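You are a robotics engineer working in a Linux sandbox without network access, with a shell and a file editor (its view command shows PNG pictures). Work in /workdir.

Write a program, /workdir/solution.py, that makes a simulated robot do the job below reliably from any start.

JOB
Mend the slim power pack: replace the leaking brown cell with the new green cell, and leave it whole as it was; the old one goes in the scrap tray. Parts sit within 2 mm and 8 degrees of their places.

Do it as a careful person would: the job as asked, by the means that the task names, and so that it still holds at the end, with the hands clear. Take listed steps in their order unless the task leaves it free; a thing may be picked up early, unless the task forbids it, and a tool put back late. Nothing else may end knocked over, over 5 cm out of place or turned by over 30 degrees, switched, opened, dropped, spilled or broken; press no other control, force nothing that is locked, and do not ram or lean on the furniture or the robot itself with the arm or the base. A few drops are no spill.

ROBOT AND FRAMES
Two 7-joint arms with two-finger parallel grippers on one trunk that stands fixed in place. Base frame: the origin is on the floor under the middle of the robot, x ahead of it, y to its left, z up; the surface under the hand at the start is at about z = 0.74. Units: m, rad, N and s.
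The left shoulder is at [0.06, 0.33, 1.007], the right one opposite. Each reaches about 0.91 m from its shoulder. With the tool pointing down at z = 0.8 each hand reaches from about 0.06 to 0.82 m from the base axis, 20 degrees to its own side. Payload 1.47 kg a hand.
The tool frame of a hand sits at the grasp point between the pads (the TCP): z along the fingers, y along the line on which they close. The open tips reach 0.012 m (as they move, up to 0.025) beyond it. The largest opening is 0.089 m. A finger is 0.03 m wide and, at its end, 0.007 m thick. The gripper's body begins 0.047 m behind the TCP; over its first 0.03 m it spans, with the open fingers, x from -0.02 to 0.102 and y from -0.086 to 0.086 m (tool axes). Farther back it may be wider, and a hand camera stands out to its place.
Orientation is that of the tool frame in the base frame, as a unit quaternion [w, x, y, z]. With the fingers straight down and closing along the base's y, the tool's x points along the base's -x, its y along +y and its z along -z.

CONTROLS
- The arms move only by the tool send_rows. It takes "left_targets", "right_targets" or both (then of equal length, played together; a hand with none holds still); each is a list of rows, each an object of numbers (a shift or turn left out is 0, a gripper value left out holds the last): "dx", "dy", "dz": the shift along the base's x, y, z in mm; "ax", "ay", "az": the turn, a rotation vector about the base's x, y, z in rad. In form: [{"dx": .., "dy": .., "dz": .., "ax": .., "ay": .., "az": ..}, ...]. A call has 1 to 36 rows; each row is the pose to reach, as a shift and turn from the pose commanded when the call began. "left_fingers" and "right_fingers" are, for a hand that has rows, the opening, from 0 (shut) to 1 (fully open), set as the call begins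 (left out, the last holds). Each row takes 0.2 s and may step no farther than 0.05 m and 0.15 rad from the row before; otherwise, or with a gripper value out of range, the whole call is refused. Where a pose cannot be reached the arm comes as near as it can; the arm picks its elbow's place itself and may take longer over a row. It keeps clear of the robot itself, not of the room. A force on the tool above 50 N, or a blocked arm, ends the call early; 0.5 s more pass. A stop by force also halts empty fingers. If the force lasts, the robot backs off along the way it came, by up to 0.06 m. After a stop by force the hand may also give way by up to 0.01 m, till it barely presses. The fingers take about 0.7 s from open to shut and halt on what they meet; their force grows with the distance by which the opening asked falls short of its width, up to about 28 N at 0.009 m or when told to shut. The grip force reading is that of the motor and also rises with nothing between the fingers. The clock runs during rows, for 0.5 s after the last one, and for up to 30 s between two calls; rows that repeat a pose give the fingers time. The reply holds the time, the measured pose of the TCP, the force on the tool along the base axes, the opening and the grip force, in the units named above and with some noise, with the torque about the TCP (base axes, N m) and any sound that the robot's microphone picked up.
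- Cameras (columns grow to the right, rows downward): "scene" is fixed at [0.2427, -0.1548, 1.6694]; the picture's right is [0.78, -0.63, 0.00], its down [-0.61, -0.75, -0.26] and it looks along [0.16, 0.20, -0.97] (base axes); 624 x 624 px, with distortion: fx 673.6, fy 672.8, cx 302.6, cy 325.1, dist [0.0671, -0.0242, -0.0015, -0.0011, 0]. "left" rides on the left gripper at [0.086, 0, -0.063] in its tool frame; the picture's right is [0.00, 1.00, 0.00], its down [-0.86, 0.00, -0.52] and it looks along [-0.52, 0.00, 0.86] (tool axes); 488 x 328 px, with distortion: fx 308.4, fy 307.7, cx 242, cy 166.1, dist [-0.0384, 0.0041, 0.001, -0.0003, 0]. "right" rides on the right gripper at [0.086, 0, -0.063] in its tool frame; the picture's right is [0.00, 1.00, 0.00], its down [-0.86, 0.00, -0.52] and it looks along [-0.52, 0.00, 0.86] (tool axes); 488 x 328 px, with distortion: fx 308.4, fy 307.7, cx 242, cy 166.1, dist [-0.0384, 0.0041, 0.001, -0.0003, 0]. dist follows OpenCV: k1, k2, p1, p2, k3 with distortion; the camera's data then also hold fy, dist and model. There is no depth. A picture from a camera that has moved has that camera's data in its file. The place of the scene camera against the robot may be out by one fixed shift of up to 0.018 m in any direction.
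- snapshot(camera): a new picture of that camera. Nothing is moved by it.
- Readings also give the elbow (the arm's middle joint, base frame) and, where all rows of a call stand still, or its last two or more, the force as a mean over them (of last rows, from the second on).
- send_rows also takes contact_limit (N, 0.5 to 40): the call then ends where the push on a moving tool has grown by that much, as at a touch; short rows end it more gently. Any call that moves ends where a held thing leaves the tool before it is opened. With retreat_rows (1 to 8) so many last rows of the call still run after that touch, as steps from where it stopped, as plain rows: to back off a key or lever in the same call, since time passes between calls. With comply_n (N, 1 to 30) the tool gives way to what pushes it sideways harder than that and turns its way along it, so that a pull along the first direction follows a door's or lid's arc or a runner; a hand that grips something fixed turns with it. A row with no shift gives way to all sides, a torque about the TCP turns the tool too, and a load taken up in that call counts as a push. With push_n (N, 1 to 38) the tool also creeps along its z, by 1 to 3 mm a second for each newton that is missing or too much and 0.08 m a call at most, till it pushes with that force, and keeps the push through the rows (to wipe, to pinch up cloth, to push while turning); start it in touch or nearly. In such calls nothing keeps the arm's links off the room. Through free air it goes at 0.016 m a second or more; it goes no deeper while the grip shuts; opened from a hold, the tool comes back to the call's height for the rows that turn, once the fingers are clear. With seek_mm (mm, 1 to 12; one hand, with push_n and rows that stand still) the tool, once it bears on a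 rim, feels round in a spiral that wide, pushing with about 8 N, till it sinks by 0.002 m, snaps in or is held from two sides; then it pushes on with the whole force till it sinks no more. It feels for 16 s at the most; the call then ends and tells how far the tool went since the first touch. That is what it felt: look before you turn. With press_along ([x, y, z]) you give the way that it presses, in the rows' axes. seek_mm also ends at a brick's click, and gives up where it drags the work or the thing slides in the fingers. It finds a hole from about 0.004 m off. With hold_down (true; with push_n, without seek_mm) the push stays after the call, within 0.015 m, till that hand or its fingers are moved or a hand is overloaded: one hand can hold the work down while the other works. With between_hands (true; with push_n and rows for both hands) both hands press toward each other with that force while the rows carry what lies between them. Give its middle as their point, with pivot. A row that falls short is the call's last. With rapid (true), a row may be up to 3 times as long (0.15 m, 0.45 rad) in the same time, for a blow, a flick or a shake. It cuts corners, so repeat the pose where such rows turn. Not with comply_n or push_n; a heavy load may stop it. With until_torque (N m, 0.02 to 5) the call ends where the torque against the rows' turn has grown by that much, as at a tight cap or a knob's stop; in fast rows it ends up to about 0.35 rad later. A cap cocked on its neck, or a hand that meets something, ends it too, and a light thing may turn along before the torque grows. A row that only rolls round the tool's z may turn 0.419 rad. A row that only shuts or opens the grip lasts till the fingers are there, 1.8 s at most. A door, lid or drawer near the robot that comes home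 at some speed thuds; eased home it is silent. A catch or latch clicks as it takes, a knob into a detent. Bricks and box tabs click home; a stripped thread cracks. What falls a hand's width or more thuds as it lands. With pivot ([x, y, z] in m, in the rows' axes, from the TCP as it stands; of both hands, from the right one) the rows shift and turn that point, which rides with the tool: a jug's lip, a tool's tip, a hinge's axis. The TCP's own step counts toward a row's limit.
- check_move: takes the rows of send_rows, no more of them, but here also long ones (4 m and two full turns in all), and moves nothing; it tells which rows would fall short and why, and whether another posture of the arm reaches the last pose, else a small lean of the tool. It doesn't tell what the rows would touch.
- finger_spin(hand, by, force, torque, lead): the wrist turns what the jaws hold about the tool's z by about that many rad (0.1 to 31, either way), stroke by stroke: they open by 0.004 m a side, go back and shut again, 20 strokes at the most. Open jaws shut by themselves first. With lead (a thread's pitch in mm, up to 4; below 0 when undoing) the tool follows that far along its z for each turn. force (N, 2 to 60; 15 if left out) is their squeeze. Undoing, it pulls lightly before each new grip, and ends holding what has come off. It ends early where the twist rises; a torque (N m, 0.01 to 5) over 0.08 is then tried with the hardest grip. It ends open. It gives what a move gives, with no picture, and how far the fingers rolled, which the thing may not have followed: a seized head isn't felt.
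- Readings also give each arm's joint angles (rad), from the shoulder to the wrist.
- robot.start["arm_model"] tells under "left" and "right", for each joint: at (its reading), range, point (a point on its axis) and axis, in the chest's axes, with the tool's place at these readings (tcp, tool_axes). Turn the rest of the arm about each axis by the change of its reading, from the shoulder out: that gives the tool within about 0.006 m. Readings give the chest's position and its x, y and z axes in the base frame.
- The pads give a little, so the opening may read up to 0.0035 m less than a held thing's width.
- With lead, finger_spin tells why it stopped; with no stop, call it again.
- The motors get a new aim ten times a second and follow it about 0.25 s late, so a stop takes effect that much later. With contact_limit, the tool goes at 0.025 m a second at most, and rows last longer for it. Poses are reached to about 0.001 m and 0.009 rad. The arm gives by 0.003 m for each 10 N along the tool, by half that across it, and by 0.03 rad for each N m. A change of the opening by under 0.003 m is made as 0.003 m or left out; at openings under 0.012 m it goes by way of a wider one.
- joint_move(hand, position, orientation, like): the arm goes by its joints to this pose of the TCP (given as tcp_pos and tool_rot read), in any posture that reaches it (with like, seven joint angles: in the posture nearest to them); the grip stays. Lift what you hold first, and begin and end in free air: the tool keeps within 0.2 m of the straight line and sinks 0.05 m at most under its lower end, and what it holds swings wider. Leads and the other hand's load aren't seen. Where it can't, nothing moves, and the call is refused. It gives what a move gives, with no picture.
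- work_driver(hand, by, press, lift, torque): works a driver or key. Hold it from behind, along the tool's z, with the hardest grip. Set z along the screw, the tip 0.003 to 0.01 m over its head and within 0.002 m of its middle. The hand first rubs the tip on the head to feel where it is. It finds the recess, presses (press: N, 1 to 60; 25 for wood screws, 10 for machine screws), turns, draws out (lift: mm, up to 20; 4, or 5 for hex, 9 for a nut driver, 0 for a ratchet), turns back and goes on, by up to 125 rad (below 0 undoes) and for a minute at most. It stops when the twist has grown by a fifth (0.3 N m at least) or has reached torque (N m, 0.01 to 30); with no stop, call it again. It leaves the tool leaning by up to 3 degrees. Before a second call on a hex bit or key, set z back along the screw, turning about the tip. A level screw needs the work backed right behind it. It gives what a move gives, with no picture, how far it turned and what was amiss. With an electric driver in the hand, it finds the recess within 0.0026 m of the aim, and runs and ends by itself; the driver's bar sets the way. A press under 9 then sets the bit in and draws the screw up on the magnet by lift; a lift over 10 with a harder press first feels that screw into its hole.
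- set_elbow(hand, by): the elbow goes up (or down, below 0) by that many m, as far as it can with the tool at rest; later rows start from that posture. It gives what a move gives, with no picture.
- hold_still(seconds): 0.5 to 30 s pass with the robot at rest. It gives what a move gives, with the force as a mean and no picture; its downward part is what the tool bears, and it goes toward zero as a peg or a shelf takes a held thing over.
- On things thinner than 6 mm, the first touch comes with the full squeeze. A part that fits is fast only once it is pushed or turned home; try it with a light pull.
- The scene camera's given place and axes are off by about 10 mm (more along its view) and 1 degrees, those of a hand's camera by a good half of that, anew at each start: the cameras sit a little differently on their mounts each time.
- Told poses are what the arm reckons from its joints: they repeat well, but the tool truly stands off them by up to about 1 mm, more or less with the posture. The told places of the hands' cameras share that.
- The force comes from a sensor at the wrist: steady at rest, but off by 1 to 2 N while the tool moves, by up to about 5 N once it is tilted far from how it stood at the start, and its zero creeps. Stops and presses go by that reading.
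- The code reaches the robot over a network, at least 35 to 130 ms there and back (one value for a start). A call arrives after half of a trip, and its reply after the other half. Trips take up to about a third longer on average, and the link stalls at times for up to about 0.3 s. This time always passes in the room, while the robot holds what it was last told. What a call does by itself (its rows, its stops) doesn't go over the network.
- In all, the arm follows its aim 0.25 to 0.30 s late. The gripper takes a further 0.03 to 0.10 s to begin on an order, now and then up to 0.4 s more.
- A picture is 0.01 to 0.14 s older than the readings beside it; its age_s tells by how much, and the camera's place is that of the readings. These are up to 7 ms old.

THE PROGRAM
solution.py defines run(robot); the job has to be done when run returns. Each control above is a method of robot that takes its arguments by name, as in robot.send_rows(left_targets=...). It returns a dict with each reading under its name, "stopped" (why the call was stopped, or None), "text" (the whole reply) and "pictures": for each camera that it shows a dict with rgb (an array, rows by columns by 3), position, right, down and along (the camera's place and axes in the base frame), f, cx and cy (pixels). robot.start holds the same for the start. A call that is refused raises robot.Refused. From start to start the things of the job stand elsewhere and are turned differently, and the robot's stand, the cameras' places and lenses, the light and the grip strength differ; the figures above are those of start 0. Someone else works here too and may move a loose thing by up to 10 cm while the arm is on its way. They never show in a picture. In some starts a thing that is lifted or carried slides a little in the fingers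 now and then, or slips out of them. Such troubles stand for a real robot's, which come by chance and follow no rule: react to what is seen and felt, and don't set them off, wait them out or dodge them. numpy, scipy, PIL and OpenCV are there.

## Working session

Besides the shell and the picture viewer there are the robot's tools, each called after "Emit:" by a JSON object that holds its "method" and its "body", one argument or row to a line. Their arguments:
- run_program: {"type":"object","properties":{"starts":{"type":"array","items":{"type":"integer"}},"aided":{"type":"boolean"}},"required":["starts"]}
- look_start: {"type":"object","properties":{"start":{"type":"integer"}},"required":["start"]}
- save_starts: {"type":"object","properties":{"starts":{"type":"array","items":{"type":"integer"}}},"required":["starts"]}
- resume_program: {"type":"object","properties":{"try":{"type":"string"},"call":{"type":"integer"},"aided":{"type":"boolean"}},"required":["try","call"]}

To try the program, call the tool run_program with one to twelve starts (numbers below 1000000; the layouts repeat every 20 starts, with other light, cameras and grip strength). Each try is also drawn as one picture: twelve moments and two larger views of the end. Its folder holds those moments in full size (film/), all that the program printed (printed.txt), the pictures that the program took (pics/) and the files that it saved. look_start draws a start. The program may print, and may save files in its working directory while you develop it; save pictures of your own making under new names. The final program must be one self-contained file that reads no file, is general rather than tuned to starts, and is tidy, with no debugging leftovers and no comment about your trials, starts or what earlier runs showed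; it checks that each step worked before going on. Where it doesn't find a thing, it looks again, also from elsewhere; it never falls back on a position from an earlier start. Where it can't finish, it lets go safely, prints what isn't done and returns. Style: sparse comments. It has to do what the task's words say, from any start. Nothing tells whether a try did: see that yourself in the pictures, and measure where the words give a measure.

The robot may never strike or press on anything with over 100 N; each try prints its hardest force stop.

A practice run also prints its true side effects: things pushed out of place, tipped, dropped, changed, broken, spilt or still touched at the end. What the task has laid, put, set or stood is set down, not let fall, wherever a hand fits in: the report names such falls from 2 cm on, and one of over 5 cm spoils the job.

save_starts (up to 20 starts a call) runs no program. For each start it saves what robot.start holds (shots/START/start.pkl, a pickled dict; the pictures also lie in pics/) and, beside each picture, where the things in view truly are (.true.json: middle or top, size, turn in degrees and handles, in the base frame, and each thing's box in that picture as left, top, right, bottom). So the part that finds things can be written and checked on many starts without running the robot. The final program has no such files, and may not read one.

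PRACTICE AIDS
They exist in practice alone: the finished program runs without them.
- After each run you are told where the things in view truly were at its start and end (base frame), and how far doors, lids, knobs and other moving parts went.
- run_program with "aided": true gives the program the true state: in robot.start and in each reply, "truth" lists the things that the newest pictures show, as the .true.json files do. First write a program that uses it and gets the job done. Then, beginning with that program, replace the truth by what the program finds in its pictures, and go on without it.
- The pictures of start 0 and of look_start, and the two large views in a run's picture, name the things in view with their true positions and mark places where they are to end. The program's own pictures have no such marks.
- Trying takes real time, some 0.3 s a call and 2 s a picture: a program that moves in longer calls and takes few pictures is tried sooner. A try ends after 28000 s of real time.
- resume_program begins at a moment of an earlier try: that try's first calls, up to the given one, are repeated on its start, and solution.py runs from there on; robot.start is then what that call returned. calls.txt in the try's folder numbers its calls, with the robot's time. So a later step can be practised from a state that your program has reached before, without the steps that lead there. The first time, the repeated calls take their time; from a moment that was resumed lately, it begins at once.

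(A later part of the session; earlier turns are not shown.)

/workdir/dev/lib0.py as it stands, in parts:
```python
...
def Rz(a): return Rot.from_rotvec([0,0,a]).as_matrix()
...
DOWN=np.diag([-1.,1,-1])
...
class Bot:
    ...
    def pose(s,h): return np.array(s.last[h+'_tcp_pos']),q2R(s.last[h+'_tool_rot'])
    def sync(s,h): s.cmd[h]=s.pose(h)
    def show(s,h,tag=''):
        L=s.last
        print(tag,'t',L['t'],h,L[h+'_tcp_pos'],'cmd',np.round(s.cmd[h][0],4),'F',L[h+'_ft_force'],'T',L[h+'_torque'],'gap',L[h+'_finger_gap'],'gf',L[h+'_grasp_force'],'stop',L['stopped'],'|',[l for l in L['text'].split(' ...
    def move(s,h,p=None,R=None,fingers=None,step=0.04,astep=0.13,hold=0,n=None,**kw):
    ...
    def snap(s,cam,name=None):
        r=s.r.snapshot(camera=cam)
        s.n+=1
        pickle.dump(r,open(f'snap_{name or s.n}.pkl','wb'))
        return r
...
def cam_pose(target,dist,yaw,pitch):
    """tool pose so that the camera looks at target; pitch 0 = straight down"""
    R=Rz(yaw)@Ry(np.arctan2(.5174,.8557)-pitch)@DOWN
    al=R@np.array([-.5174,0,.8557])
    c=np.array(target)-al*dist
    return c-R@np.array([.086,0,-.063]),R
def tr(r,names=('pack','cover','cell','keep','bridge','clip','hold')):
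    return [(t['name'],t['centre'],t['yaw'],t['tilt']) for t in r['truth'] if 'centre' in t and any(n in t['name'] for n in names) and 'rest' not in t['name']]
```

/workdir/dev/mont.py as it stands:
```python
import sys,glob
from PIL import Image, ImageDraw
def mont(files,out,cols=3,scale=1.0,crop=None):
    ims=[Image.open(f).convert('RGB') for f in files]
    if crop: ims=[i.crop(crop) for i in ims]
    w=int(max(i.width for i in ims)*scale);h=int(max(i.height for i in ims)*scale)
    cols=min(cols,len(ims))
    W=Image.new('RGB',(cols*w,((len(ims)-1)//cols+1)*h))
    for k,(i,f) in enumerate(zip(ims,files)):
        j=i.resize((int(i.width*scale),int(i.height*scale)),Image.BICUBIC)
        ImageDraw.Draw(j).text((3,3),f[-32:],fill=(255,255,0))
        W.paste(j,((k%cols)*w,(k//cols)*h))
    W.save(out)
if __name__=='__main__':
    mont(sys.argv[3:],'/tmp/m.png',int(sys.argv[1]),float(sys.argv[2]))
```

```bash
cd /workdir; cat runs/004*/printed.txt | cut -c1-300 | head -28; cat runs/004*/calls.txt | tail -8;  python3 dev/mont.py 3 1.3 $(ls runs/004*/pics/*png | tail -n +4| sed -n '1,5p;14,15p;6p;13p')
```

```text
 t 8.6 left [0.4794, -0.02, 0.9001] cmd [ 0.48 -0.02  0.9 ] F [0.2, 0.3, 0.2] T [-0.04, 0.04, 0.0] gap 0.0762 gf 0.0 stop None | []
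 t 11.6 right [0.472, -0.2237, 0.8828] cmd [ 0.472  -0.2247  0.8834] F [0.4, 1.8, -0.2] T [-0.23, 0.03, 0.01] gap 0.0 gf 22.6 stop None | []
[-0.728, -0.087, 0.782, 2.426, 0.766, 0.841, 1.218]
 t 12.8 right [0.4716, -0.2245, 0.7919] cmd [ 0.472  -0.2247  0.7914] F [-1.2, 1.0, 3.8] T [-0.09, 0.04, 0.03] gap 0.0 gf 22.7 stop None | []
 t 13.9 right [0.4715, -0.2248, 0.7917] cmd [ 0.4715 -0.2248  0.7917] F [0.4, 0.9, 0.2] T [-0.15, 0.04, 0.03] gap 0.0 gf 22.3 stop stopped in row 2 (right hand): the force on the tool changed by as much as was asked; the commanded pose now lies on the row's line, as far along as the tool got | ["sto
 t 16.3 right [0.477, -0.2252, 0.7912] cmd [ 0.4715 -0.2248  0.7917] F [-1.0, 0.8, 24.8] T [-0.02, 0.1, 0.04] gap 0.0 gf 21.8 stop None | []
 t 17.7 left [0.4834, -0.1446, 0.8607] cmd [ 0.4834 -0.1442  0.86  ] F [0.1, -0.3, 0.8] T [0.04, 0.0, 0.0] gap 0.0762 gf 0.0 stop None | []
[0.874, 0.667, -0.044, 1.408, 0.026, 1.063, 2.26]
 t 19.0 left [0.4834, -0.1445, 0.7765] cmd [ 0.4834 -0.1442  0.7755] F [0.6, -0.2, 1.0] T [0.03, 0.09, 0.0] gap 0.0762 gf 0.0 stop None | []
 t 21.1 left [0.4858, -0.1432, 0.7776] cmd [ 0.4834 -0.1442  0.7755] F [3.5, 0.0, 1.5] T [-0.03, -0.02, 0.16] gap 0.0547 gf 24.2 stop None | []
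 t 22.3 left [0.4858, -0.1432, 0.7777] cmd [ 0.4834 -0.1442  0.777 ] F [3.1, 0.2, 0.7] T [-0.01, -0.05, 0.19] gap 0.0547 gf 23.8 stop None | []
 t 22.3 right [0.4769, -0.2253, 0.7908] cmd [ 0.4715 -0.2248  0.7917] F [-0.8, 0.6, 23.8] T [0.02, 0.13, 0.02] gap 0.0 gf 22.2 stop None | []
[('slim power pack', [0.484, -0.16, 0.753], -96.0, 0), ('green cell', [0.392, 0.181, 0.748], 97.0, 0), ('cell cover', [0.486, -0.143, 0.757], -96.0, 0)]
 t 23.6 left [0.4858, -0.1434, 0.7782] cmd [ 0.4834 -0.1442  0.7785] F [4.4, -1.4, -2.0] T [-0.01, -0.04, 0.22] gap 0.0547 gf 24.2 stop None | []
 t 23.6 right [0.4769, -0.2255, 0.7908] cmd [ 0.4715 -0.2248  0.7917] F [-1.1, 0.2, 24.2] T [0.02, 0.12, 0.05] gap 0.0 gf 22.2 stop None | []
[('slim power pack', [0.484, -0.16, 0.754], -96.0, 0), ('green cell', [0.392, 0.181, 0.748], 97.0, 0), ('cell cover', [0.486, -0.143, 0.758], -96.0, 0)]
 t 24.9 left [0.4859, -0.1435, 0.7787] cmd [ 0.4834 -0.1442  0.78  ] F [4.9, -2.3, -3.5] T [0.07, 0.01, 0.31] gap 0.0547 gf 24.1 stop None | []
 t 24.9 right [0.4768, -0.2257, 0.7908] cmd [ 0.4715 -0.2248  0.7917] F [-1.2, -0.3, 24.4] T [0.02, 0.12, 0.08] gap 0.0 gf 22.1 stop None | []
[('slim power pack', [0.484, -0.161, 0.754], -96.0, 1), ('green cell', [0.392, 0.181, 0.748], 97.0, 0), ('cell cover', [0.486, -0.143, 0.758], -96.0, 1)]
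 t 26.2 left [0.4838, -0.1431, 0.7819] cmd [ 0.4834 -0.1442  0.7815] F [2.2, 1.3, 0.7] T [0.09, -0.02, 0.07] gap 0.0544 gf 23.3 stop None | ['heard: pop']
 t 26.2 right [0.4767, -0.2258, 0.7904] cmd [ 0.4715 -0.2248  0.7917] F [-1.4, -0.7, 25.3] T [-0.06, 0.12, 0.06] gap 0.0 gf 22.2 stop None | ['heard: pop']
[('slim power pack', [0.484, -0.16, 0.753], -96.0, 0), ('green cell', [0.392, 0.181, 0.748], 97.0, 0), ('cell cover', [0.484, -0.143, 0.761], -97.0, 1)]
 t 27.5 left [0.4838, -0.143, 0.783] cmd [ 0.4834 -0.1442  0.783 ] F [2.4, 1.3, -0.2] T [0.13, -0.03, 0.09] gap 0.0544 gf 24.1 stop None | []
 t 27.5 right [0.4767, -0.2259, 0.7903] cmd [ 0.4715 -0.2248  0.7917] F [-1.3, -0.5, 25.2] T [-0.04, 0.15, 0.01] gap 0.0 gf 22.3 stop None | []
[('slim power pack', [0.484, -0.16, 0.753], -96.0, 0), ('green cell', [0.392, 0.181, 0.748], 97.0, 0), ('cell cover', [0.484, -0.143, 0.762], -97.0, 1)]
 t 28.8 left [0.4837, -0.1427, 0.7839] cmd [ 0.4834 -0.1442  0.7845] F [1.3, 2.4, -0.7] T [0.19, 0.1, 0.1] gap 0.0544 gf 23.8 stop None | []
 t 28.8 right [0.4767, -0.2259, 0.7903] cmd [ 0.4715 -0.2248  0.7917] F [-1.1, -0.3, 24.9] T [-0.02, 0.14, 0.04] gap 0.0 gf 22.3 stop None | []
[('slim power pack', [0.484, -0.16, 0.753], -96.0, 0), ('green cell', [0.392, 0.181, 0.748], 97.0, 0), ('cell cover', [0.484, -0.143, 0.763], -97.0, 1)]
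27 30.1 s send_rows
28 30.1 s snapshot
29 31.3 s send_rows
30 31.4 s snapshot
31 32.8 s send_rows
32 32.9 s snapshot
33 33.0 s snapshot
34 33.0 s snapshot
```

View /tmp/m.png

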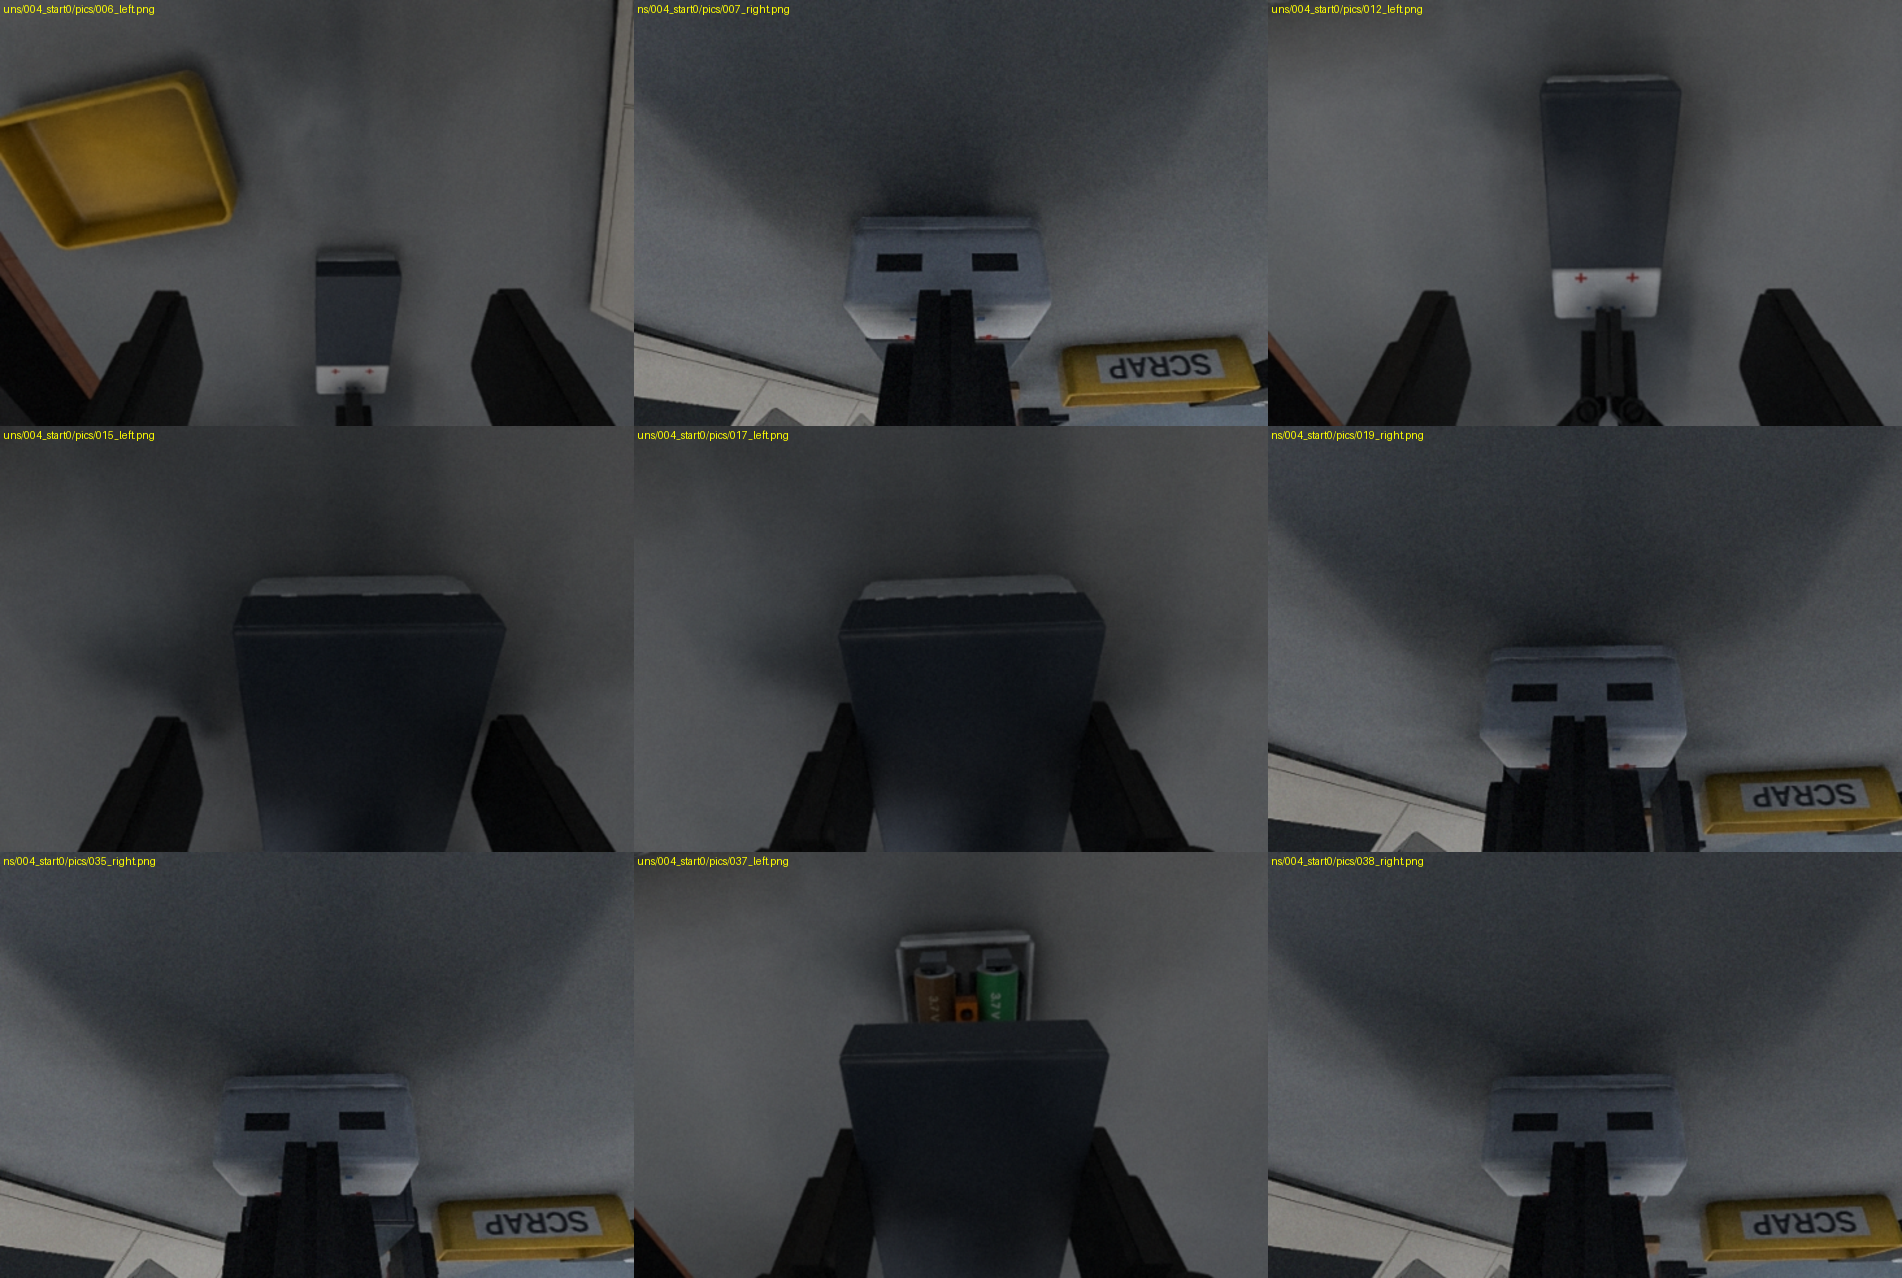

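```bash
cd /workdir; sed -i "s/'hold')):/'clamp')):/" dev/lib0.py; cat > dev/e4.py <<'EOF'
def run(robot):
    robot.start=robot.hold_still(seconds=0.5)
    b=Bot(robot)
    P=np.array([0.4835,-0.1603,0.]); Rp=Rz(-96*D)
    W=lambda x,y,z:P+Rp@np.array([x,y,z])
    b.move('left',[0.49,0.0,0.85]); b.move('left',[0.49,0.0,0.775])
    b.move('left',[0.49,0.0,0.755],step=0.002,contact_limit=2); b.show('left')
    b.move('left',fingers=0.8,hold=3)
    b.move('left',[0.49,0.0,0.86]); print(tr(b.snap('left')))
    b.move('right',b.cmd['right'][0]+[0,0,0.03]); b.move('right',[0.40,-0.40,0.95])
    for tg,d,yaw,pitch in [(W(-0.017,0,0.755),0.125,264,10),(W(-0.017,0,0.755),0.15,264,31),(W(-0.017,0,0.755),0.16,264,58),(W(-0.017,0,0.755),0.15,180+20,31)]:
        p,R=cam_pose(tg,d,yaw*D,pitch*D)
        b.move('left',p,R,hold=1,fingers=1); b.show('left');b.sync('left'); r=b.snap('left')
    print(tr(r))
    b.move('left',[0.45,0.05,0.92],Rz(200*D)@DOWN)
    for tg,d,yaw,pitch in [(W(-0.017,0,0.755),0.13,-6,0),(W(-0.017,0,0.755),0.145,-6,31),(W(-0.017,0,0.755),0.17,-6,60)]:
        p,R=cam_pose(tg,d,yaw*D,pitch*D)
        b.move('right',p+[0,0,0.05],R,fingers=1);b.move('right',p,R,hold=1); b.show('right');b.sync('right'); r=b.snap('right')
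EOF
cat dev/lib0.py dev/e4.py > solution.py
```

```text
(no output)
```

Emit:
{"method": "resume_program", "body": {
  "try": "runs/004_start0",
  "call": 31,
  "aided": true
}}

```text
start 0: the program ran to its end; ended at 69 s after 27 calls; force stops 0; side effects: none; picture: runs/005_start0/film.png
truly, at the start (base frame, m): slim power pack middle [0.481, -0.161, 0.753], turned -98.0 degrees; green cell middle [0.392, 0.181, 0.748], turned 97.0 degrees; cell cover middle [0.483, -0.144, 0.757], turned -98.0 degrees; w scrap top [0.368, -0.013, 0.744], turned 3.0 degrees; scrap tray middle [0.368, -0.013, 0.755], turned 3.0 degrees; cell rest middle [0.475, 0.15, 0.75], turned -90.0 degrees; leaflet middle [0.725, 0.043, 0.873], turned -82.0 degrees; ink refill middle [0.455, -0.6, 0.797], turned -90.0 degrees
truly, at the end (base frame, m): slim power pack middle [0.482, -0.159, 0.753], turned -98.0 degrees; cell clamp middle [0.483, -0.143, 0.759], turned -97.0 degrees; green cell middle [0.496, -0.145, 0.752], turned -98.0 degrees; green cell middle [0.392, 0.181, 0.748], turned 97.0 degrees; cell cover middle [0.49, 0.0, 0.75], turned -97.0 degrees; leaking brown cell middle [0.471, -0.142, 0.752], turned -98.0 degrees; w scrap top [0.368, -0.013, 0.744], turned 3.0 degrees; scrap tray middle [0.368, -0.013, 0.755], turned 3.0 degrees; cell rest middle [0.475, 0.15, 0.75], turned -90.0 degrees; leaflet middle [0.725, 0.043, 0.873], turned -82.0 degrees; black charging insert middle [0.425, 0.405, 0.756], turned -107.0 degrees
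 t 39.2 left [0.4898, -0.0001, 0.7708] cmd [ 4.898e-01 -1.000e-04  7.708e-01] F [0.5, -0.1, 0.1] T [0.01, 0.08, 0.01] gap 0.0544 gf 23.4 stop stopped in row 4 (left hand): the force on the tool changed by as much as was asked; the commanded pose now lies on the row's line, as far along as the tool got | ["stopped in row 4 (left hand): the force on the tool changed by as much as was asked; the commanded pose now lies on the row's line, as far along as the tool got"]
[('slim power pack', [0.484, -0.16, 0.753], -96.0, 0), ('cell clamp', [0.485, -0.144, 0.759], -96.0, 0), ('green cell', [0.498, -0.145, 0.752], -96.0, 5), ('green cell', [0.392, 0.181, 0.748], 97.0, 0), ('cell cover', [0.49, 0.0, 0.75], -97.0, 0), ('leaking brown cell', [0.473, -0.143, 0.752], -96.0, 0)]
 t 46.9 left [0.482, -0.1759, 0.7903] cmd [ 0.4815 -0.179   0.7883] F [0.2, 0.0, 0.6] T [-0.02, 0.01, 0.02] gap 0.089 gf 0.1 stop None | ['left hand out of reach, approached as far as the arm can: row 5 (row 5: the arm is stretched; short by 0.005 m and 0.017 rad)']
 t 48.5 left [0.4839, -0.1513, 0.8192] cmd [ 0.4844 -0.1519  0.8203] F [0.4, -0.1, 0.5] T [0.02, 0.06, 0.01] gap 0.089 gf 0.1 stop None | []
 t 50.1 left [0.4888, -0.1125, 0.8226] cmd [ 0.4885 -0.1131  0.8224] F [0.4, 0.1, 0.4] T [0.0, 0.08, -0.02] gap 0.089 gf 0.1 stop None | []
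 t 53.8 left [0.4765, -0.1465, 0.8212] cmd [ 0.4772 -0.1463  0.8203] F [0.4, 0.0, 0.2] T [0.0, 0.05, 0.0] gap 0.089 gf 0.0 stop None | []
[('slim power pack', [0.482, -0.159, 0.753], -98.0, 0), ('cell clamp', [0.483, -0.143, 0.759], -97.0, 0), ('green cell', [0.496, -0.145, 0.752], -98.0, 5), ('green cell', [0.392, 0.181, 0.748], 97.0, 0), ('cell cover', [0.49, 0.0, 0.75], -97.0, 0), ('leaking brown cell', [0.471, -0.142, 0.752], -98.0, 0)]
 t 62.8 right [0.5206, -0.1456, 0.7755] cmd [ 0.526  -0.1477  0.7866] F [-1.7, 0.2, 0.7] T [-0.02, -0.27, 0.01] gap 0.089 gf 0.1 stop None | []
 t 65.7 right [0.4969, -0.1447, 0.8165] cmd [ 0.4964 -0.1446  0.816 ] F [-0.3, -0.1, -0.1] T [0.02, -0.05, 0.02] gap 0.089 gf 0.0 stop None | []
 t 68.5 right [0.4437, -0.139, 0.8269] cmd [ 0.444  -0.1391  0.8263] F [1.2, 0.4, -0.5] T [-0.05, 0.11, -0.03] gap 0.089 gf 0.0 stop None | []
```

```bash
cd /workdir; cat >> dev/mont.py <<'EOF'
EOF
cat > dev/zoom.py <<'EOF'
import sys, numpy as np
from PIL import Image, ImageDraw
# zoom.py cols scale x0,y0,x1,y1 files...
cols=int(sys.argv[1]);sc=float(sys.argv[2]);box=tuple(map(int,sys.argv[3].split(',')))
fs=sys.argv[4:]
w=int((box[2]-box[0])*sc);h=int((box[3]-box[1])*sc)
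W=Image.new('RGB',(min(cols,len(fs))*w,((len(fs)-1)//cols+1)*h))
for k,f in enumerate(fs):
    i=Image.open(f).convert('RGB').crop(box)
    i=Image.fromarray((255*(np.asarray(i)/255.)**0.6).astype('uint8')).resize((w,h),Image.BICUBIC)
    ImageDraw.Draw(i).text((3,3),f[-32:],fill=(255,255,0))
    W.paste(i,((k%cols)*w,(k//cols)*h))
W.save('/tmp/m.png')
EOF
python3 dev/zoom.py 2 2.6 90,30,410,300 $(ls runs/005*/pics/*png | tail -n 7 | sed -n '1p;3p;5,6p')
```

```text
(no output)
```

View /tmp/m.png

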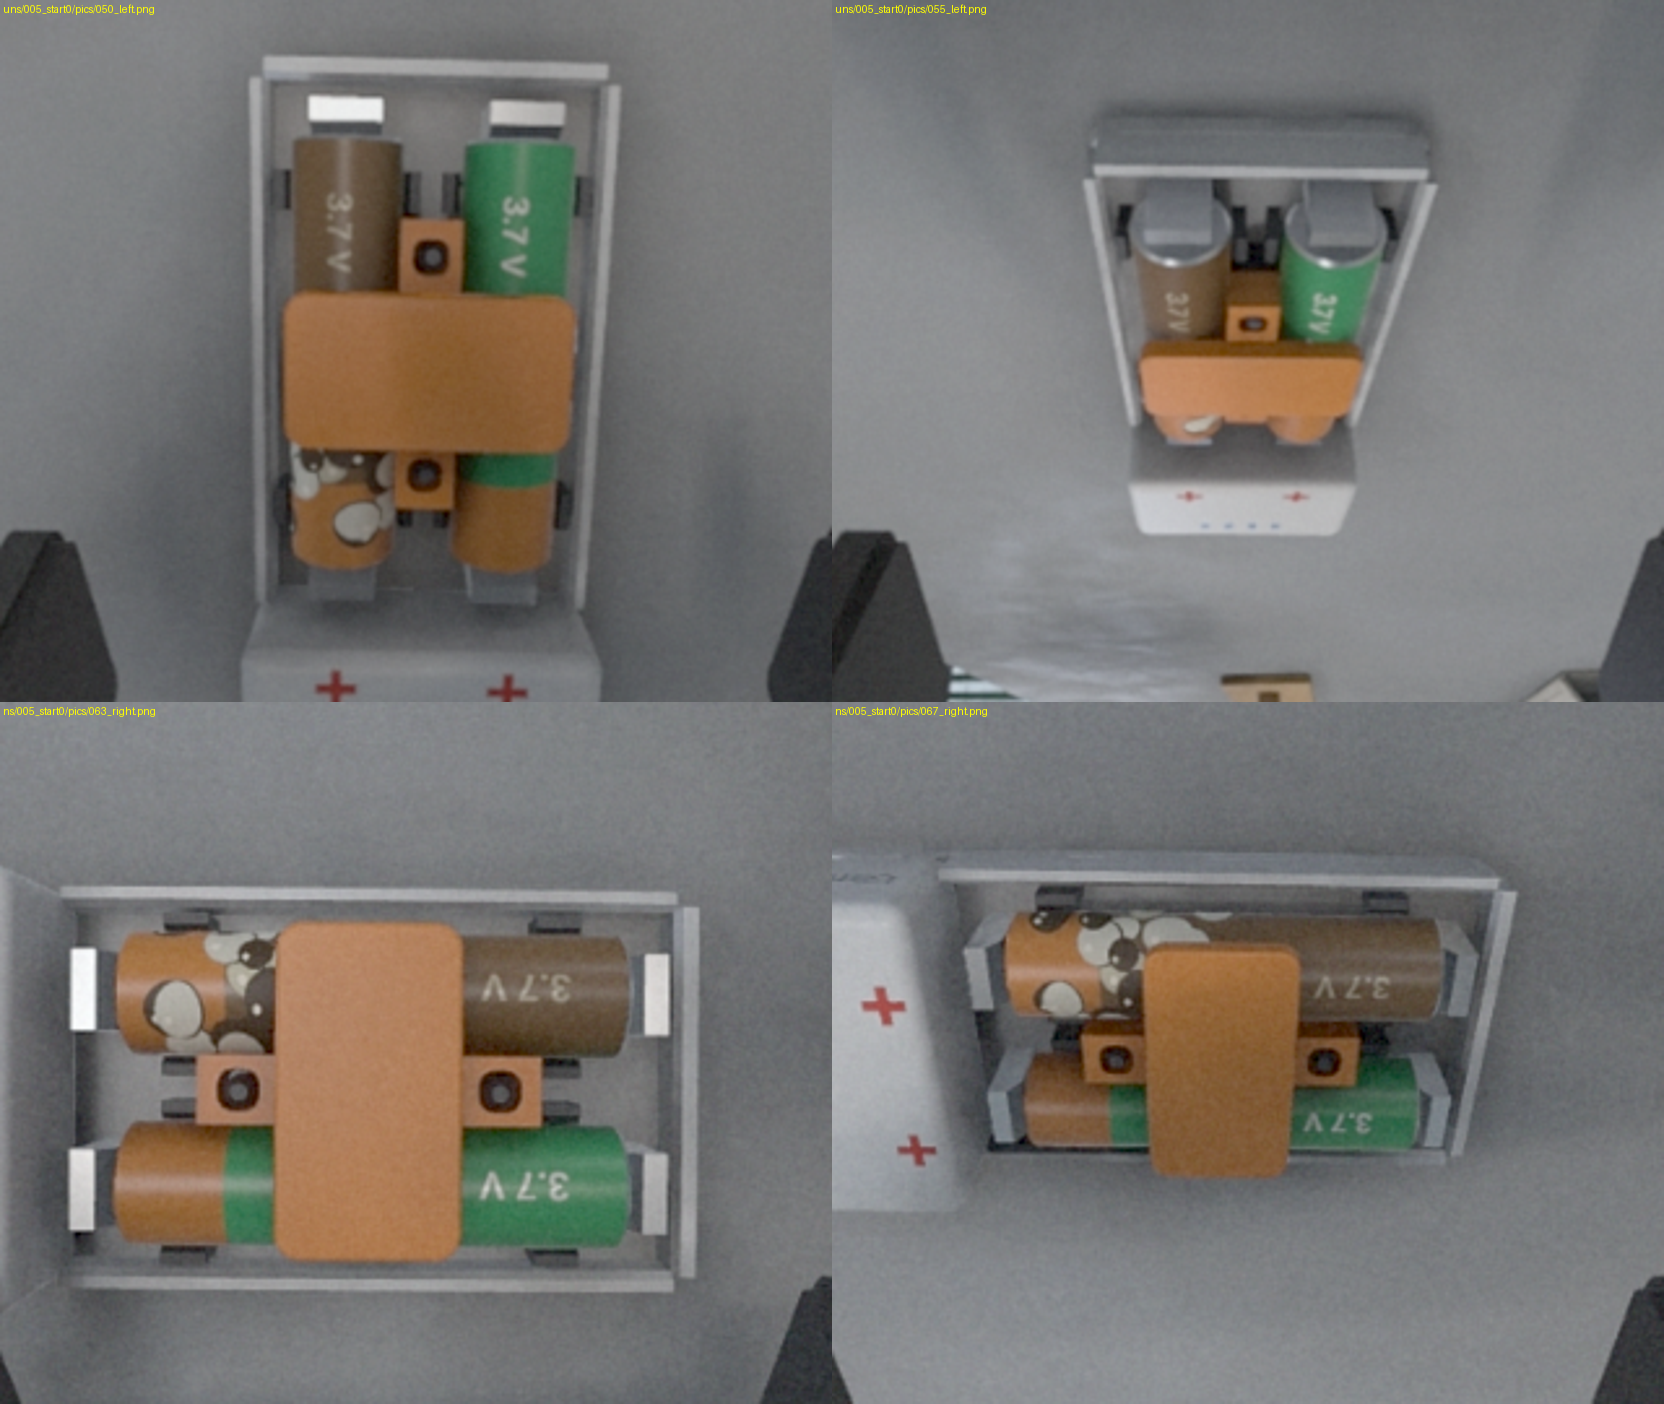

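```bash
cd /workdir; cat >> dev/lib0.py <<'EOF'
def settle(b,h,p,R=None,tol=0.0003,n=3):
    for i in range(n):
        e=np.array(p)-b.pose(h)[0]
        if np.linalg.norm(e)<tol: break
        b.move(h,b.cmd[h][0]+e*0.8,hold=1)
EOF
sed -i "s/'stop',L\['stopped'\],'|',\[l for l in L\['text'\].split('\\\\n') if not l.startswith((/'stop',(L['stopped'] or '')[:60],'|',[l[:150] for l in L['text'].split('\\\\n') if not l.startswith(('stopped',/" dev/lib0.py
cat > dev/e5.py <<'EOF'
def run(robot):
    robot.start=robot.hold_still(seconds=0.5)
    b=Bot(robot)
    P=np.array([0.4835,-0.1603,0.]); Rp=Rz(-96*D)
    W=lambda x,y,z:P+Rp@np.array([x,y,z])
    RL=Rp@DOWN
    b.move('left',[0.49,0.0,0.85],RL); b.move('left',[0.49,0.0,0.775])
    b.move('left',[0.49,0.0,0.755],step=0.002,contact_limit=2)
    b.move('left',fingers=0.8,hold=3)
    b.move('left',[0.49,0.0,0.83],fingers=0.8)
    b.move('left',W(-0.017,0,0.83),fingers=0.58);b.snap('left')
    b.move('left',W(-0.017,0,0.7825)); settle(b,'left',W(-0.017,0,0.7825)); b.show('left');b.snap('left')
    b.move('left',fingers=0.3,hold=4); b.show('left');b.snap('left')
    p=b.cmd['left'][0]
    for k in range(1,11):
        b.move('left',p+[0,0,k*0.001],hold=2); b.show('left')
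        print(tr(b.snap('left'),('pack','clamp')))
    b.move('left',W(-0.017,0,0.83),hold=2); b.show('left');print(tr(b.snap('left')))
    b.move('left',[0.56,0.0,0.83]); b.move('left',[0.56,0.0,0.778])
    b.move('left',[0.56,0.0,0.755],step=0.002,contact_limit=2); b.show('left');print(tr(b.snap('left')))
    b.move('left',fingers=0.6,hold=3)
    b.move('left',[0.56,0.0,0.83]);print(tr(b.snap('left')))
    b.move('left',W(-0.017,-0.0125,0.83),fingers=0.21,hold=3);b.snap('left')
    b.move('left',W(-0.017,-0.0125,0.79)); settle(b,'left',W(-0.017,-0.0125,0.79));b.show('left');b.snap('left')
EOF
cat dev/lib0.py dev/e5.py > solution.py
```

```text
(no output)
```

Emit:
{"method": "resume_program", "body": {
  "try": "runs/004_start0",
  "call": 31,
  "aided": true
}}

```text
start 0: the program ran to its end; ended at 79 s after 51 calls; force stops 0; side effects: w bank is still touched; picture: runs/006_start0/film.png
truly, at the start (base frame, m): slim power pack middle [0.481, -0.161, 0.753], turned -98.0 degrees; green cell middle [0.392, 0.181, 0.748], turned 97.0 degrees; cell cover middle [0.483, -0.144, 0.757], turned -98.0 degrees; w scrap top [0.368, -0.013, 0.744], turned 3.0 degrees; scrap tray middle [0.368, -0.013, 0.755], turned 3.0 degrees; cell rest middle [0.475, 0.15, 0.75], turned -90.0 degrees; leaflet middle [0.725, 0.043, 0.873], turned -82.0 degrees; ink refill middle [0.455, -0.6, 0.797], turned -90.0 degrees
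truly, at the end (base frame, m): slim power pack middle [0.483, -0.16, 0.753], turned -95.0 degrees; cell clamp middle [0.56, -0.001, 0.746], turned -95.0 degrees; green cell middle [0.497, -0.145, 0.752], turned -95.0 degrees; cell cover middle [0.49, -0.001, 0.75], turned -95.0 degrees; leaking brown cell middle [0.472, -0.143, 0.752], turned -95.0 degrees; w scrap top [0.368, -0.013, 0.744], turned 3.0 degrees; scrap tray middle [0.368, -0.013, 0.755], turned 3.0 degrees; cell rest middle [0.475, 0.15, 0.75], turned -90.0 degrees; leaflet middle [0.725, 0.043, 0.873], turned -82.0 degrees
 0.7878] cmd [ 0.4852 -0.1435  0.7878] F [0.2, 0.0, 0.4] T [0.0, 0.04, 0.01] gap 0.04 gf 27.4 stop  | []
[('slim power pack', [0.483, -0.16, 0.753], -95.0, 0), ('cell clamp', [0.485, -0.144, 0.764], -95.0, 1)]
 t 57.3 left [0.4851, -0.1425, 0.7878] cmd [ 0.4852 -0.1435  0.7888] F [0.2, 0.1, 0.4] T [-0.02, 0.03, 0.01] gap 0.04 gf 28.0 stop  | []
[('slim power pack', [0.483, -0.16, 0.753], -95.0, 0), ('cell clamp', [0.485, -0.144, 0.764], -95.0, 1)]
 t 58.6 left [0.4851, -0.1429, 0.7895] cmd [ 0.4852 -0.1435  0.7898] F [0.3, -0.1, 0.5] T [0.01, 0.04, 0.01] gap 0.04 gf 28.4 stop  | []
[('slim power pack', [0.483, -0.16, 0.753], -95.0, 0), ('cell clamp', [0.485, -0.144, 0.765], -95.0, 1)]
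 t 59.9 left [0.4848, -0.1427, 0.7906] cmd [ 0.4852 -0.1435  0.7908] F [0.3, -0.2, -0.1] T [0.04, 0.05, 0.0] gap 0.04 gf 27.5 stop  | []
[('slim power pack', [0.483, -0.16, 0.753], -95.0, 0), ('cell clamp', [0.485, -0.144, 0.767], -95.0, 1)]
 t 61.2 left [0.4844, -0.1426, 0.7918] cmd [ 0.4852 -0.1435  0.7918] F [0.2, -0.3, 0.2] T [0.04, 0.02, 0.0] gap 0.04 gf 28.2 stop  | []
[('slim power pack', [0.483, -0.16, 0.753], -95.0, 0), ('cell clamp', [0.484, -0.144, 0.768], -95.0, 1)]
 t 62.5 left [0.4844, -0.1426, 0.7919] cmd [ 0.4852 -0.1435  0.7928] F [0.2, -0.2, 0.1] T [0.04, 0.02, 0.0] gap 0.04 gf 27.7 stop  | []
[('slim power pack', [0.483, -0.16, 0.753], -95.0, 0), ('cell clamp', [0.484, -0.144, 0.768], -95.0, 1)]
 t 63.8 left [0.4854, -0.1424, 0.8303] cmd [ 0.4853 -0.1434  0.83  ] F [0.0, -0.3, 0.3] T [0.04, 0.01, 0.01] gap 0.04 gf 28.3 stop  | []
[('slim power pack', [0.483, -0.16, 0.753], -95.0, 0), ('cell clamp', [0.485, -0.144, 0.806], -95.0, 1), ('green cell', [0.497, -0.145, 0.752], -95.0, 5), ('cell cover', [0.491, -0.001, 0.75], -95.0, 0), ('leaking brown cell', [0.472, -0.143, 0.752], -95.0, 0)]
 t 68.5 left [0.5596, 0.0007, 0.77] cmd [5.596e-01 7.000e-04 7.700e-01] F [0.3, 0.0, 0.2] T [0.0, 0.04, 0.0] gap 0.04 gf 27.4 stop stopped in row 7 (left hand): the force on the tool changed  | []
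[('slim power pack', [0.483, -0.16, 0.753], -95.0, 0), ('cell clamp', [0.56, 0.0, 0.746], -95.0, 1), ('cell cover', [0.491, -0.001, 0.75], -95.0, 0)]
[('slim power pack', [0.483, -0.16, 0.753], -95.0, 0), ('cell clamp', [0.56, -0.001, 0.746], -95.0, 0), ('green cell', [0.497, -0.145, 0.752], -95.0, 5), ('cell cover', [0.49, -0.001, 0.75], -95.0, 0)]
 t 79.2 left [0.4721, -0.1424, 0.7891] cmd [ 0.4724 -0.1421  0.7904] F [0.0, 0.0, 0.6] T [0.0, 0.0, 0.0] gap 0.0189 gf 0.1 stop  | []
```

```bash
cd /workdir; cat runs/006*/printed.txt | cut -c1-330 | head -24; tail -3 runs/006*/calls.txt;  python3 dev/zoom.py 3 1.7 70,0,430,328 $(ls runs/006*/pics/*png | tail -n 18 | sed -n '1,3p;14p;17,18p')
```

```text
 t 47.7 left [0.485, -0.1431, 0.7825] cmd [ 0.4852 -0.1435  0.7828] F [0.4, -0.1, 0.4] T [0.02, 0.06, 0.01] gap 0.0512 gf 0.1 stop  | []
 t 49.6 left [0.4846, -0.143, 0.783] cmd [ 0.4852 -0.1435  0.7828] F [1.0, 0.1, 0.6] T [-0.01, 0.01, 0.02] gap 0.04 gf 27.3 stop  | []
 t 50.9 left [0.4845, -0.1429, 0.7831] cmd [ 0.4852 -0.1435  0.7838] F [1.4, -0.2, 0.3] T [-0.02, -0.01, 0.03] gap 0.04 gf 27.9 stop  | []
[('slim power pack', [0.483, -0.16, 0.753], -95.0, 0), ('cell clamp', [0.484, -0.144, 0.759], -95.0, 1)]
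 t 52.2 left [0.4843, -0.1428, 0.7843] cmd [ 0.4852 -0.1435  0.7848] F [1.3, -0.2, 0.3] T [0.0, 0.03, 0.02] gap 0.04 gf 27.9 stop  | []
[('slim power pack', [0.483, -0.16, 0.753], -95.0, 0), ('cell clamp', [0.484, -0.144, 0.76], -95.0, 1)]
 t 53.5 left [0.485, -0.1432, 0.7855] cmd [ 0.4852 -0.1435  0.7858] F [0.6, 0.7, 0.0] T [-0.01, 0.1, 0.01] gap 0.04 gf 28.3 stop  | []
[('slim power pack', [0.483, -0.16, 0.753], -95.0, 0), ('cell clamp', [0.485, -0.144, 0.761], -95.0, 1)]
 t 54.8 left [0.4847, -0.1431, 0.7867] cmd [ 0.4852 -0.1435  0.7868] F [0.6, -0.1, 0.4] T [0.04, 0.1, 0.0] gap 0.04 gf 28.0 stop  | []
[('slim power pack', [0.483, -0.16, 0.753], -95.0, 0), ('cell clamp', [0.484, -0.144, 0.763], -95.0, 1)]
 t 56.0 left [0.4851, -0.1424, 0.7878] cmd [ 0.4852 -0.1435  0.7878] F [0.2, 0.0, 0.4] T [0.0, 0.04, 0.01] gap 0.04 gf 27.4 stop  | []
[('slim power pack', [0.483, -0.16, 0.753], -95.0, 0), ('cell clamp', [0.485, -0.144, 0.764], -95.0, 1)]
 t 57.3 left [0.4851, -0.1425, 0.7878] cmd [ 0.4852 -0.1435  0.7888] F [0.2, 0.1, 0.4] T [-0.02, 0.03, 0.01] gap 0.04 gf 28.0 stop  | []
[('slim power pack', [0.483, -0.16, 0.753], -95.0, 0), ('cell clamp', [0.485, -0.144, 0.764], -95.0, 1)]
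 t 58.6 left [0.4851, -0.1429, 0.7895] cmd [ 0.4852 -0.1435  0.7898] F [0.3, -0.1, 0.5] T [0.01, 0.04, 0.01] gap 0.04 gf 28.4 stop  | []
[('slim power pack', [0.483, -0.16, 0.753], -95.0, 0), ('cell clamp', [0.485, -0.144, 0.765], -95.0, 1)]
 t 59.9 left [0.4848, -0.1427, 0.7906] cmd [ 0.4852 -0.1435  0.7908] F [0.3, -0.2, -0.1] T [0.04, 0.05, 0.0] gap 0.04 gf 27.5 stop  | []
[('slim power pack', [0.483, -0.16, 0.753], -95.0, 0), ('cell clamp', [0.485, -0.144, 0.767], -95.0, 1)]
 t 61.2 left [0.4844, -0.1426, 0.7918] cmd [ 0.4852 -0.1435  0.7918] F [0.2, -0.3, 0.2] T [0.04, 0.02, 0.0] gap 0.04 gf 28.2 stop  | []
[('slim power pack', [0.483, -0.16, 0.753], -95.0, 0), ('cell clamp', [0.484, -0.144, 0.768], -95.0, 1)]
 t 62.5 left [0.4844, -0.1426, 0.7919] cmd [ 0.4852 -0.1435  0.7928] F [0.2, -0.2, 0.1] T [0.04, 0.02, 0.0] gap 0.04 gf 27.7 stop  | []
[('slim power pack', [0.483, -0.16, 0.753], -95.0, 0), ('cell clamp', [0.484, -0.144, 0.768], -95.0, 1)]
 t 63.8 left [0.4854, -0.1424, 0.8303] cmd [ 0.4853 -0.1434  0.83  ] F [0.0, -0.3, 0.3] T [0.04, 0.01, 0.01] gap 0.04 gf 28.3 stop  | []
[('slim power pack', [0.483, -0.16, 0.753], -95.0, 0), ('cell clamp', [0.485, -0.144, 0.806], -95.0, 1), ('green cell', [0.497, -0.145, 0.752], -95.0, 5), ('cell cover', [0.491, -0.001, 0.75], -95.0, 0), ('leaking brown cell', [0.472, -0.143, 0.752], -95.0, 0)]
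80 78.0 s send_rows
81 79.2 s send_rows
82 79.3 s snapshot
```

View /tmp/m.png

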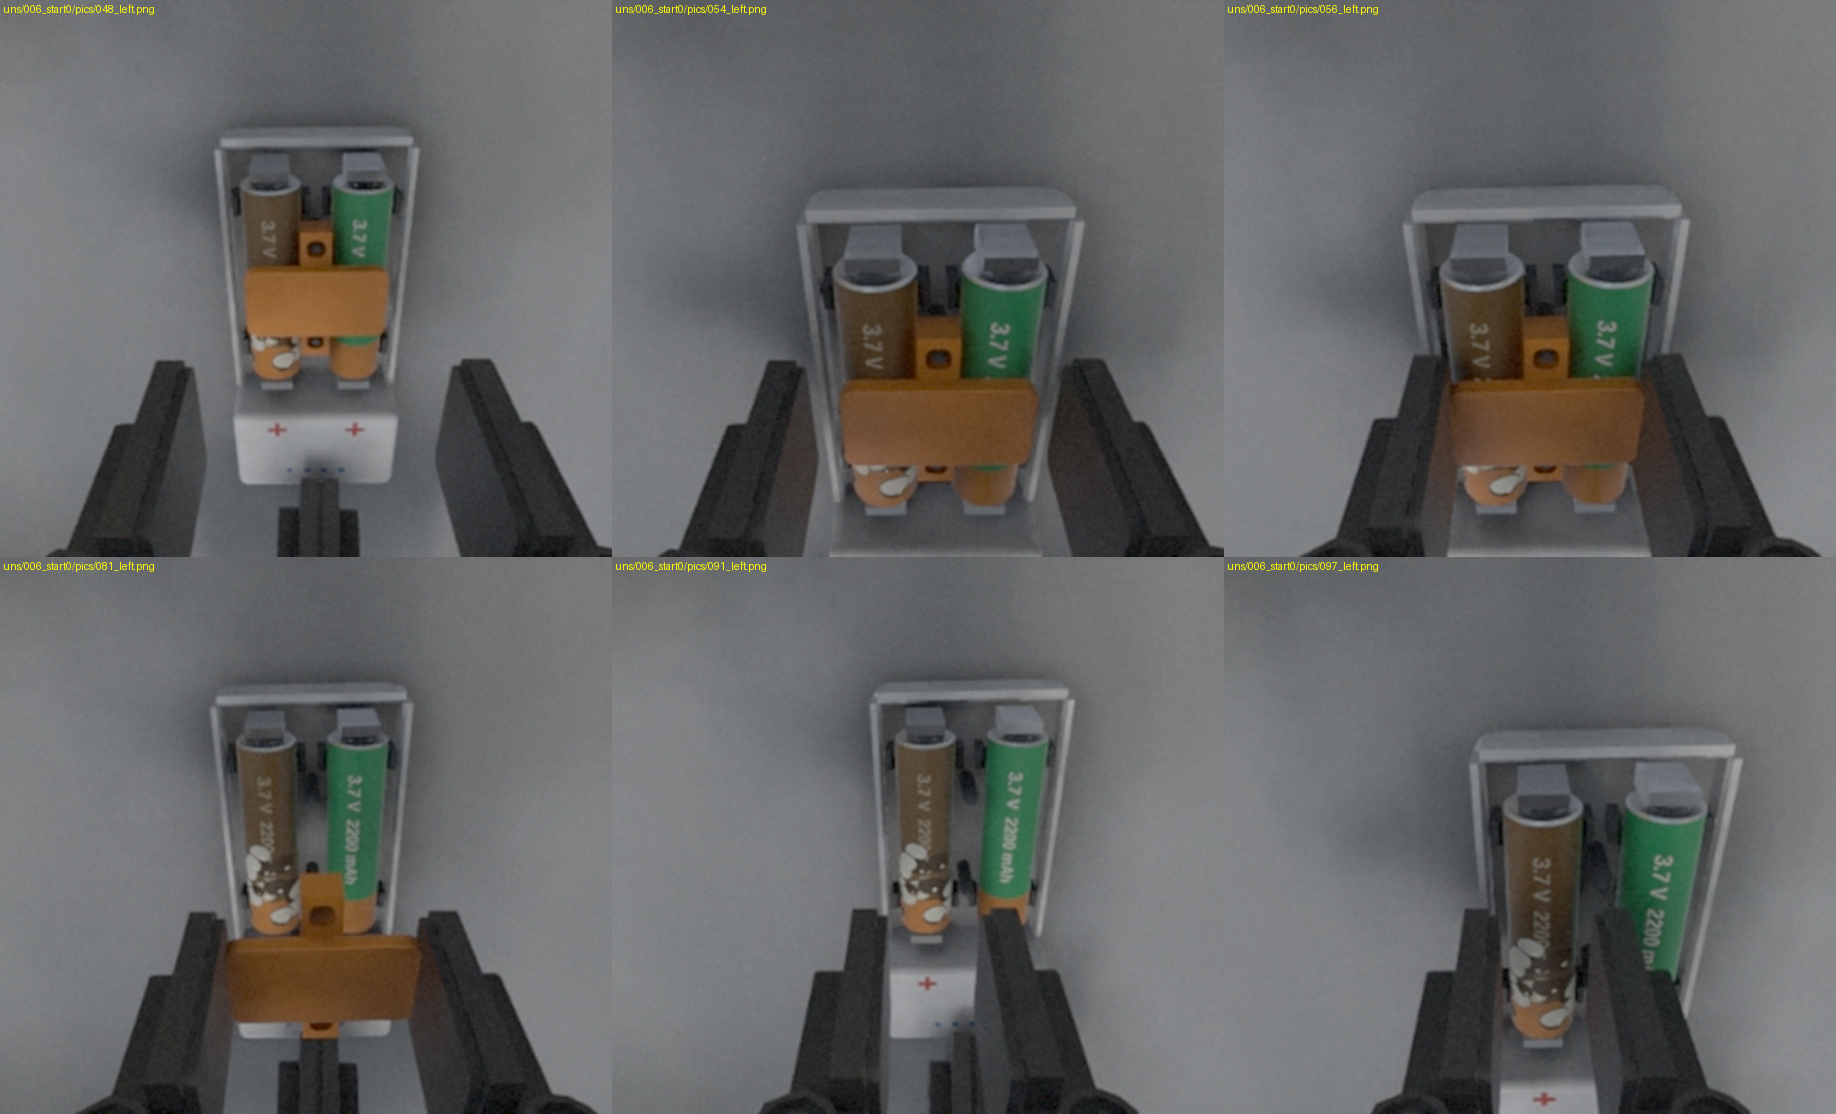

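```bash
cd /workdir; cat > dev/e6.py <<'EOF'
def run(robot):
    robot.start=robot.hold_still(seconds=0.5)
    b=Bot(robot)
    P=np.array([0.4834,-0.1601,0.]); Rp=Rz(-95*D)
    W=lambda x,y,z:P+Rp@np.array([x,y,z])
    RL=Rp@DOWN
    b.move('left',W(-0.017,-0.0125,0.79),RL)
    for z in [0.786,0.783,0.781,0.779,0.777,0.775]:
        b.move('left',W(-0.017,-0.0125,z),step=0.001,contact_limit=3);b.show('left')
        if b.last['stopped']: break
    print(tr(b.snap('left'),('pack','cell')))
    b.move('left',fingers=0.0,hold=4); b.show('left');print(tr(b.snap('left'),('pack','cell')))
    p=b.cmd['left'][0]
    for k in range(1,7):
        b.move('left',p+[0,0,k*0.0015],hold=2); b.show('left')
        print(tr(b.snap('left'),('pack','brown')))
    b.move('left',p+[0,0,0.04],hold=2); b.show('left');print(tr(b.snap('left'),('pack','brown')))
    b.move('left',p+[0,0.04,0.04],hold=2);b.snap('left')
    b.move('left',p+[0,0,0.04]);b.move('left',p+[0,0,0.012])
    for k in range(10,-4,-1):
        b.move('left',p+[0,0,k*0.001],hold=2); b.show('left')
    print(tr(b.snap('left'),('pack','brown')))
EOF
cat dev/lib0.py dev/e6.py > solution.py
```

```text
(no output)
```

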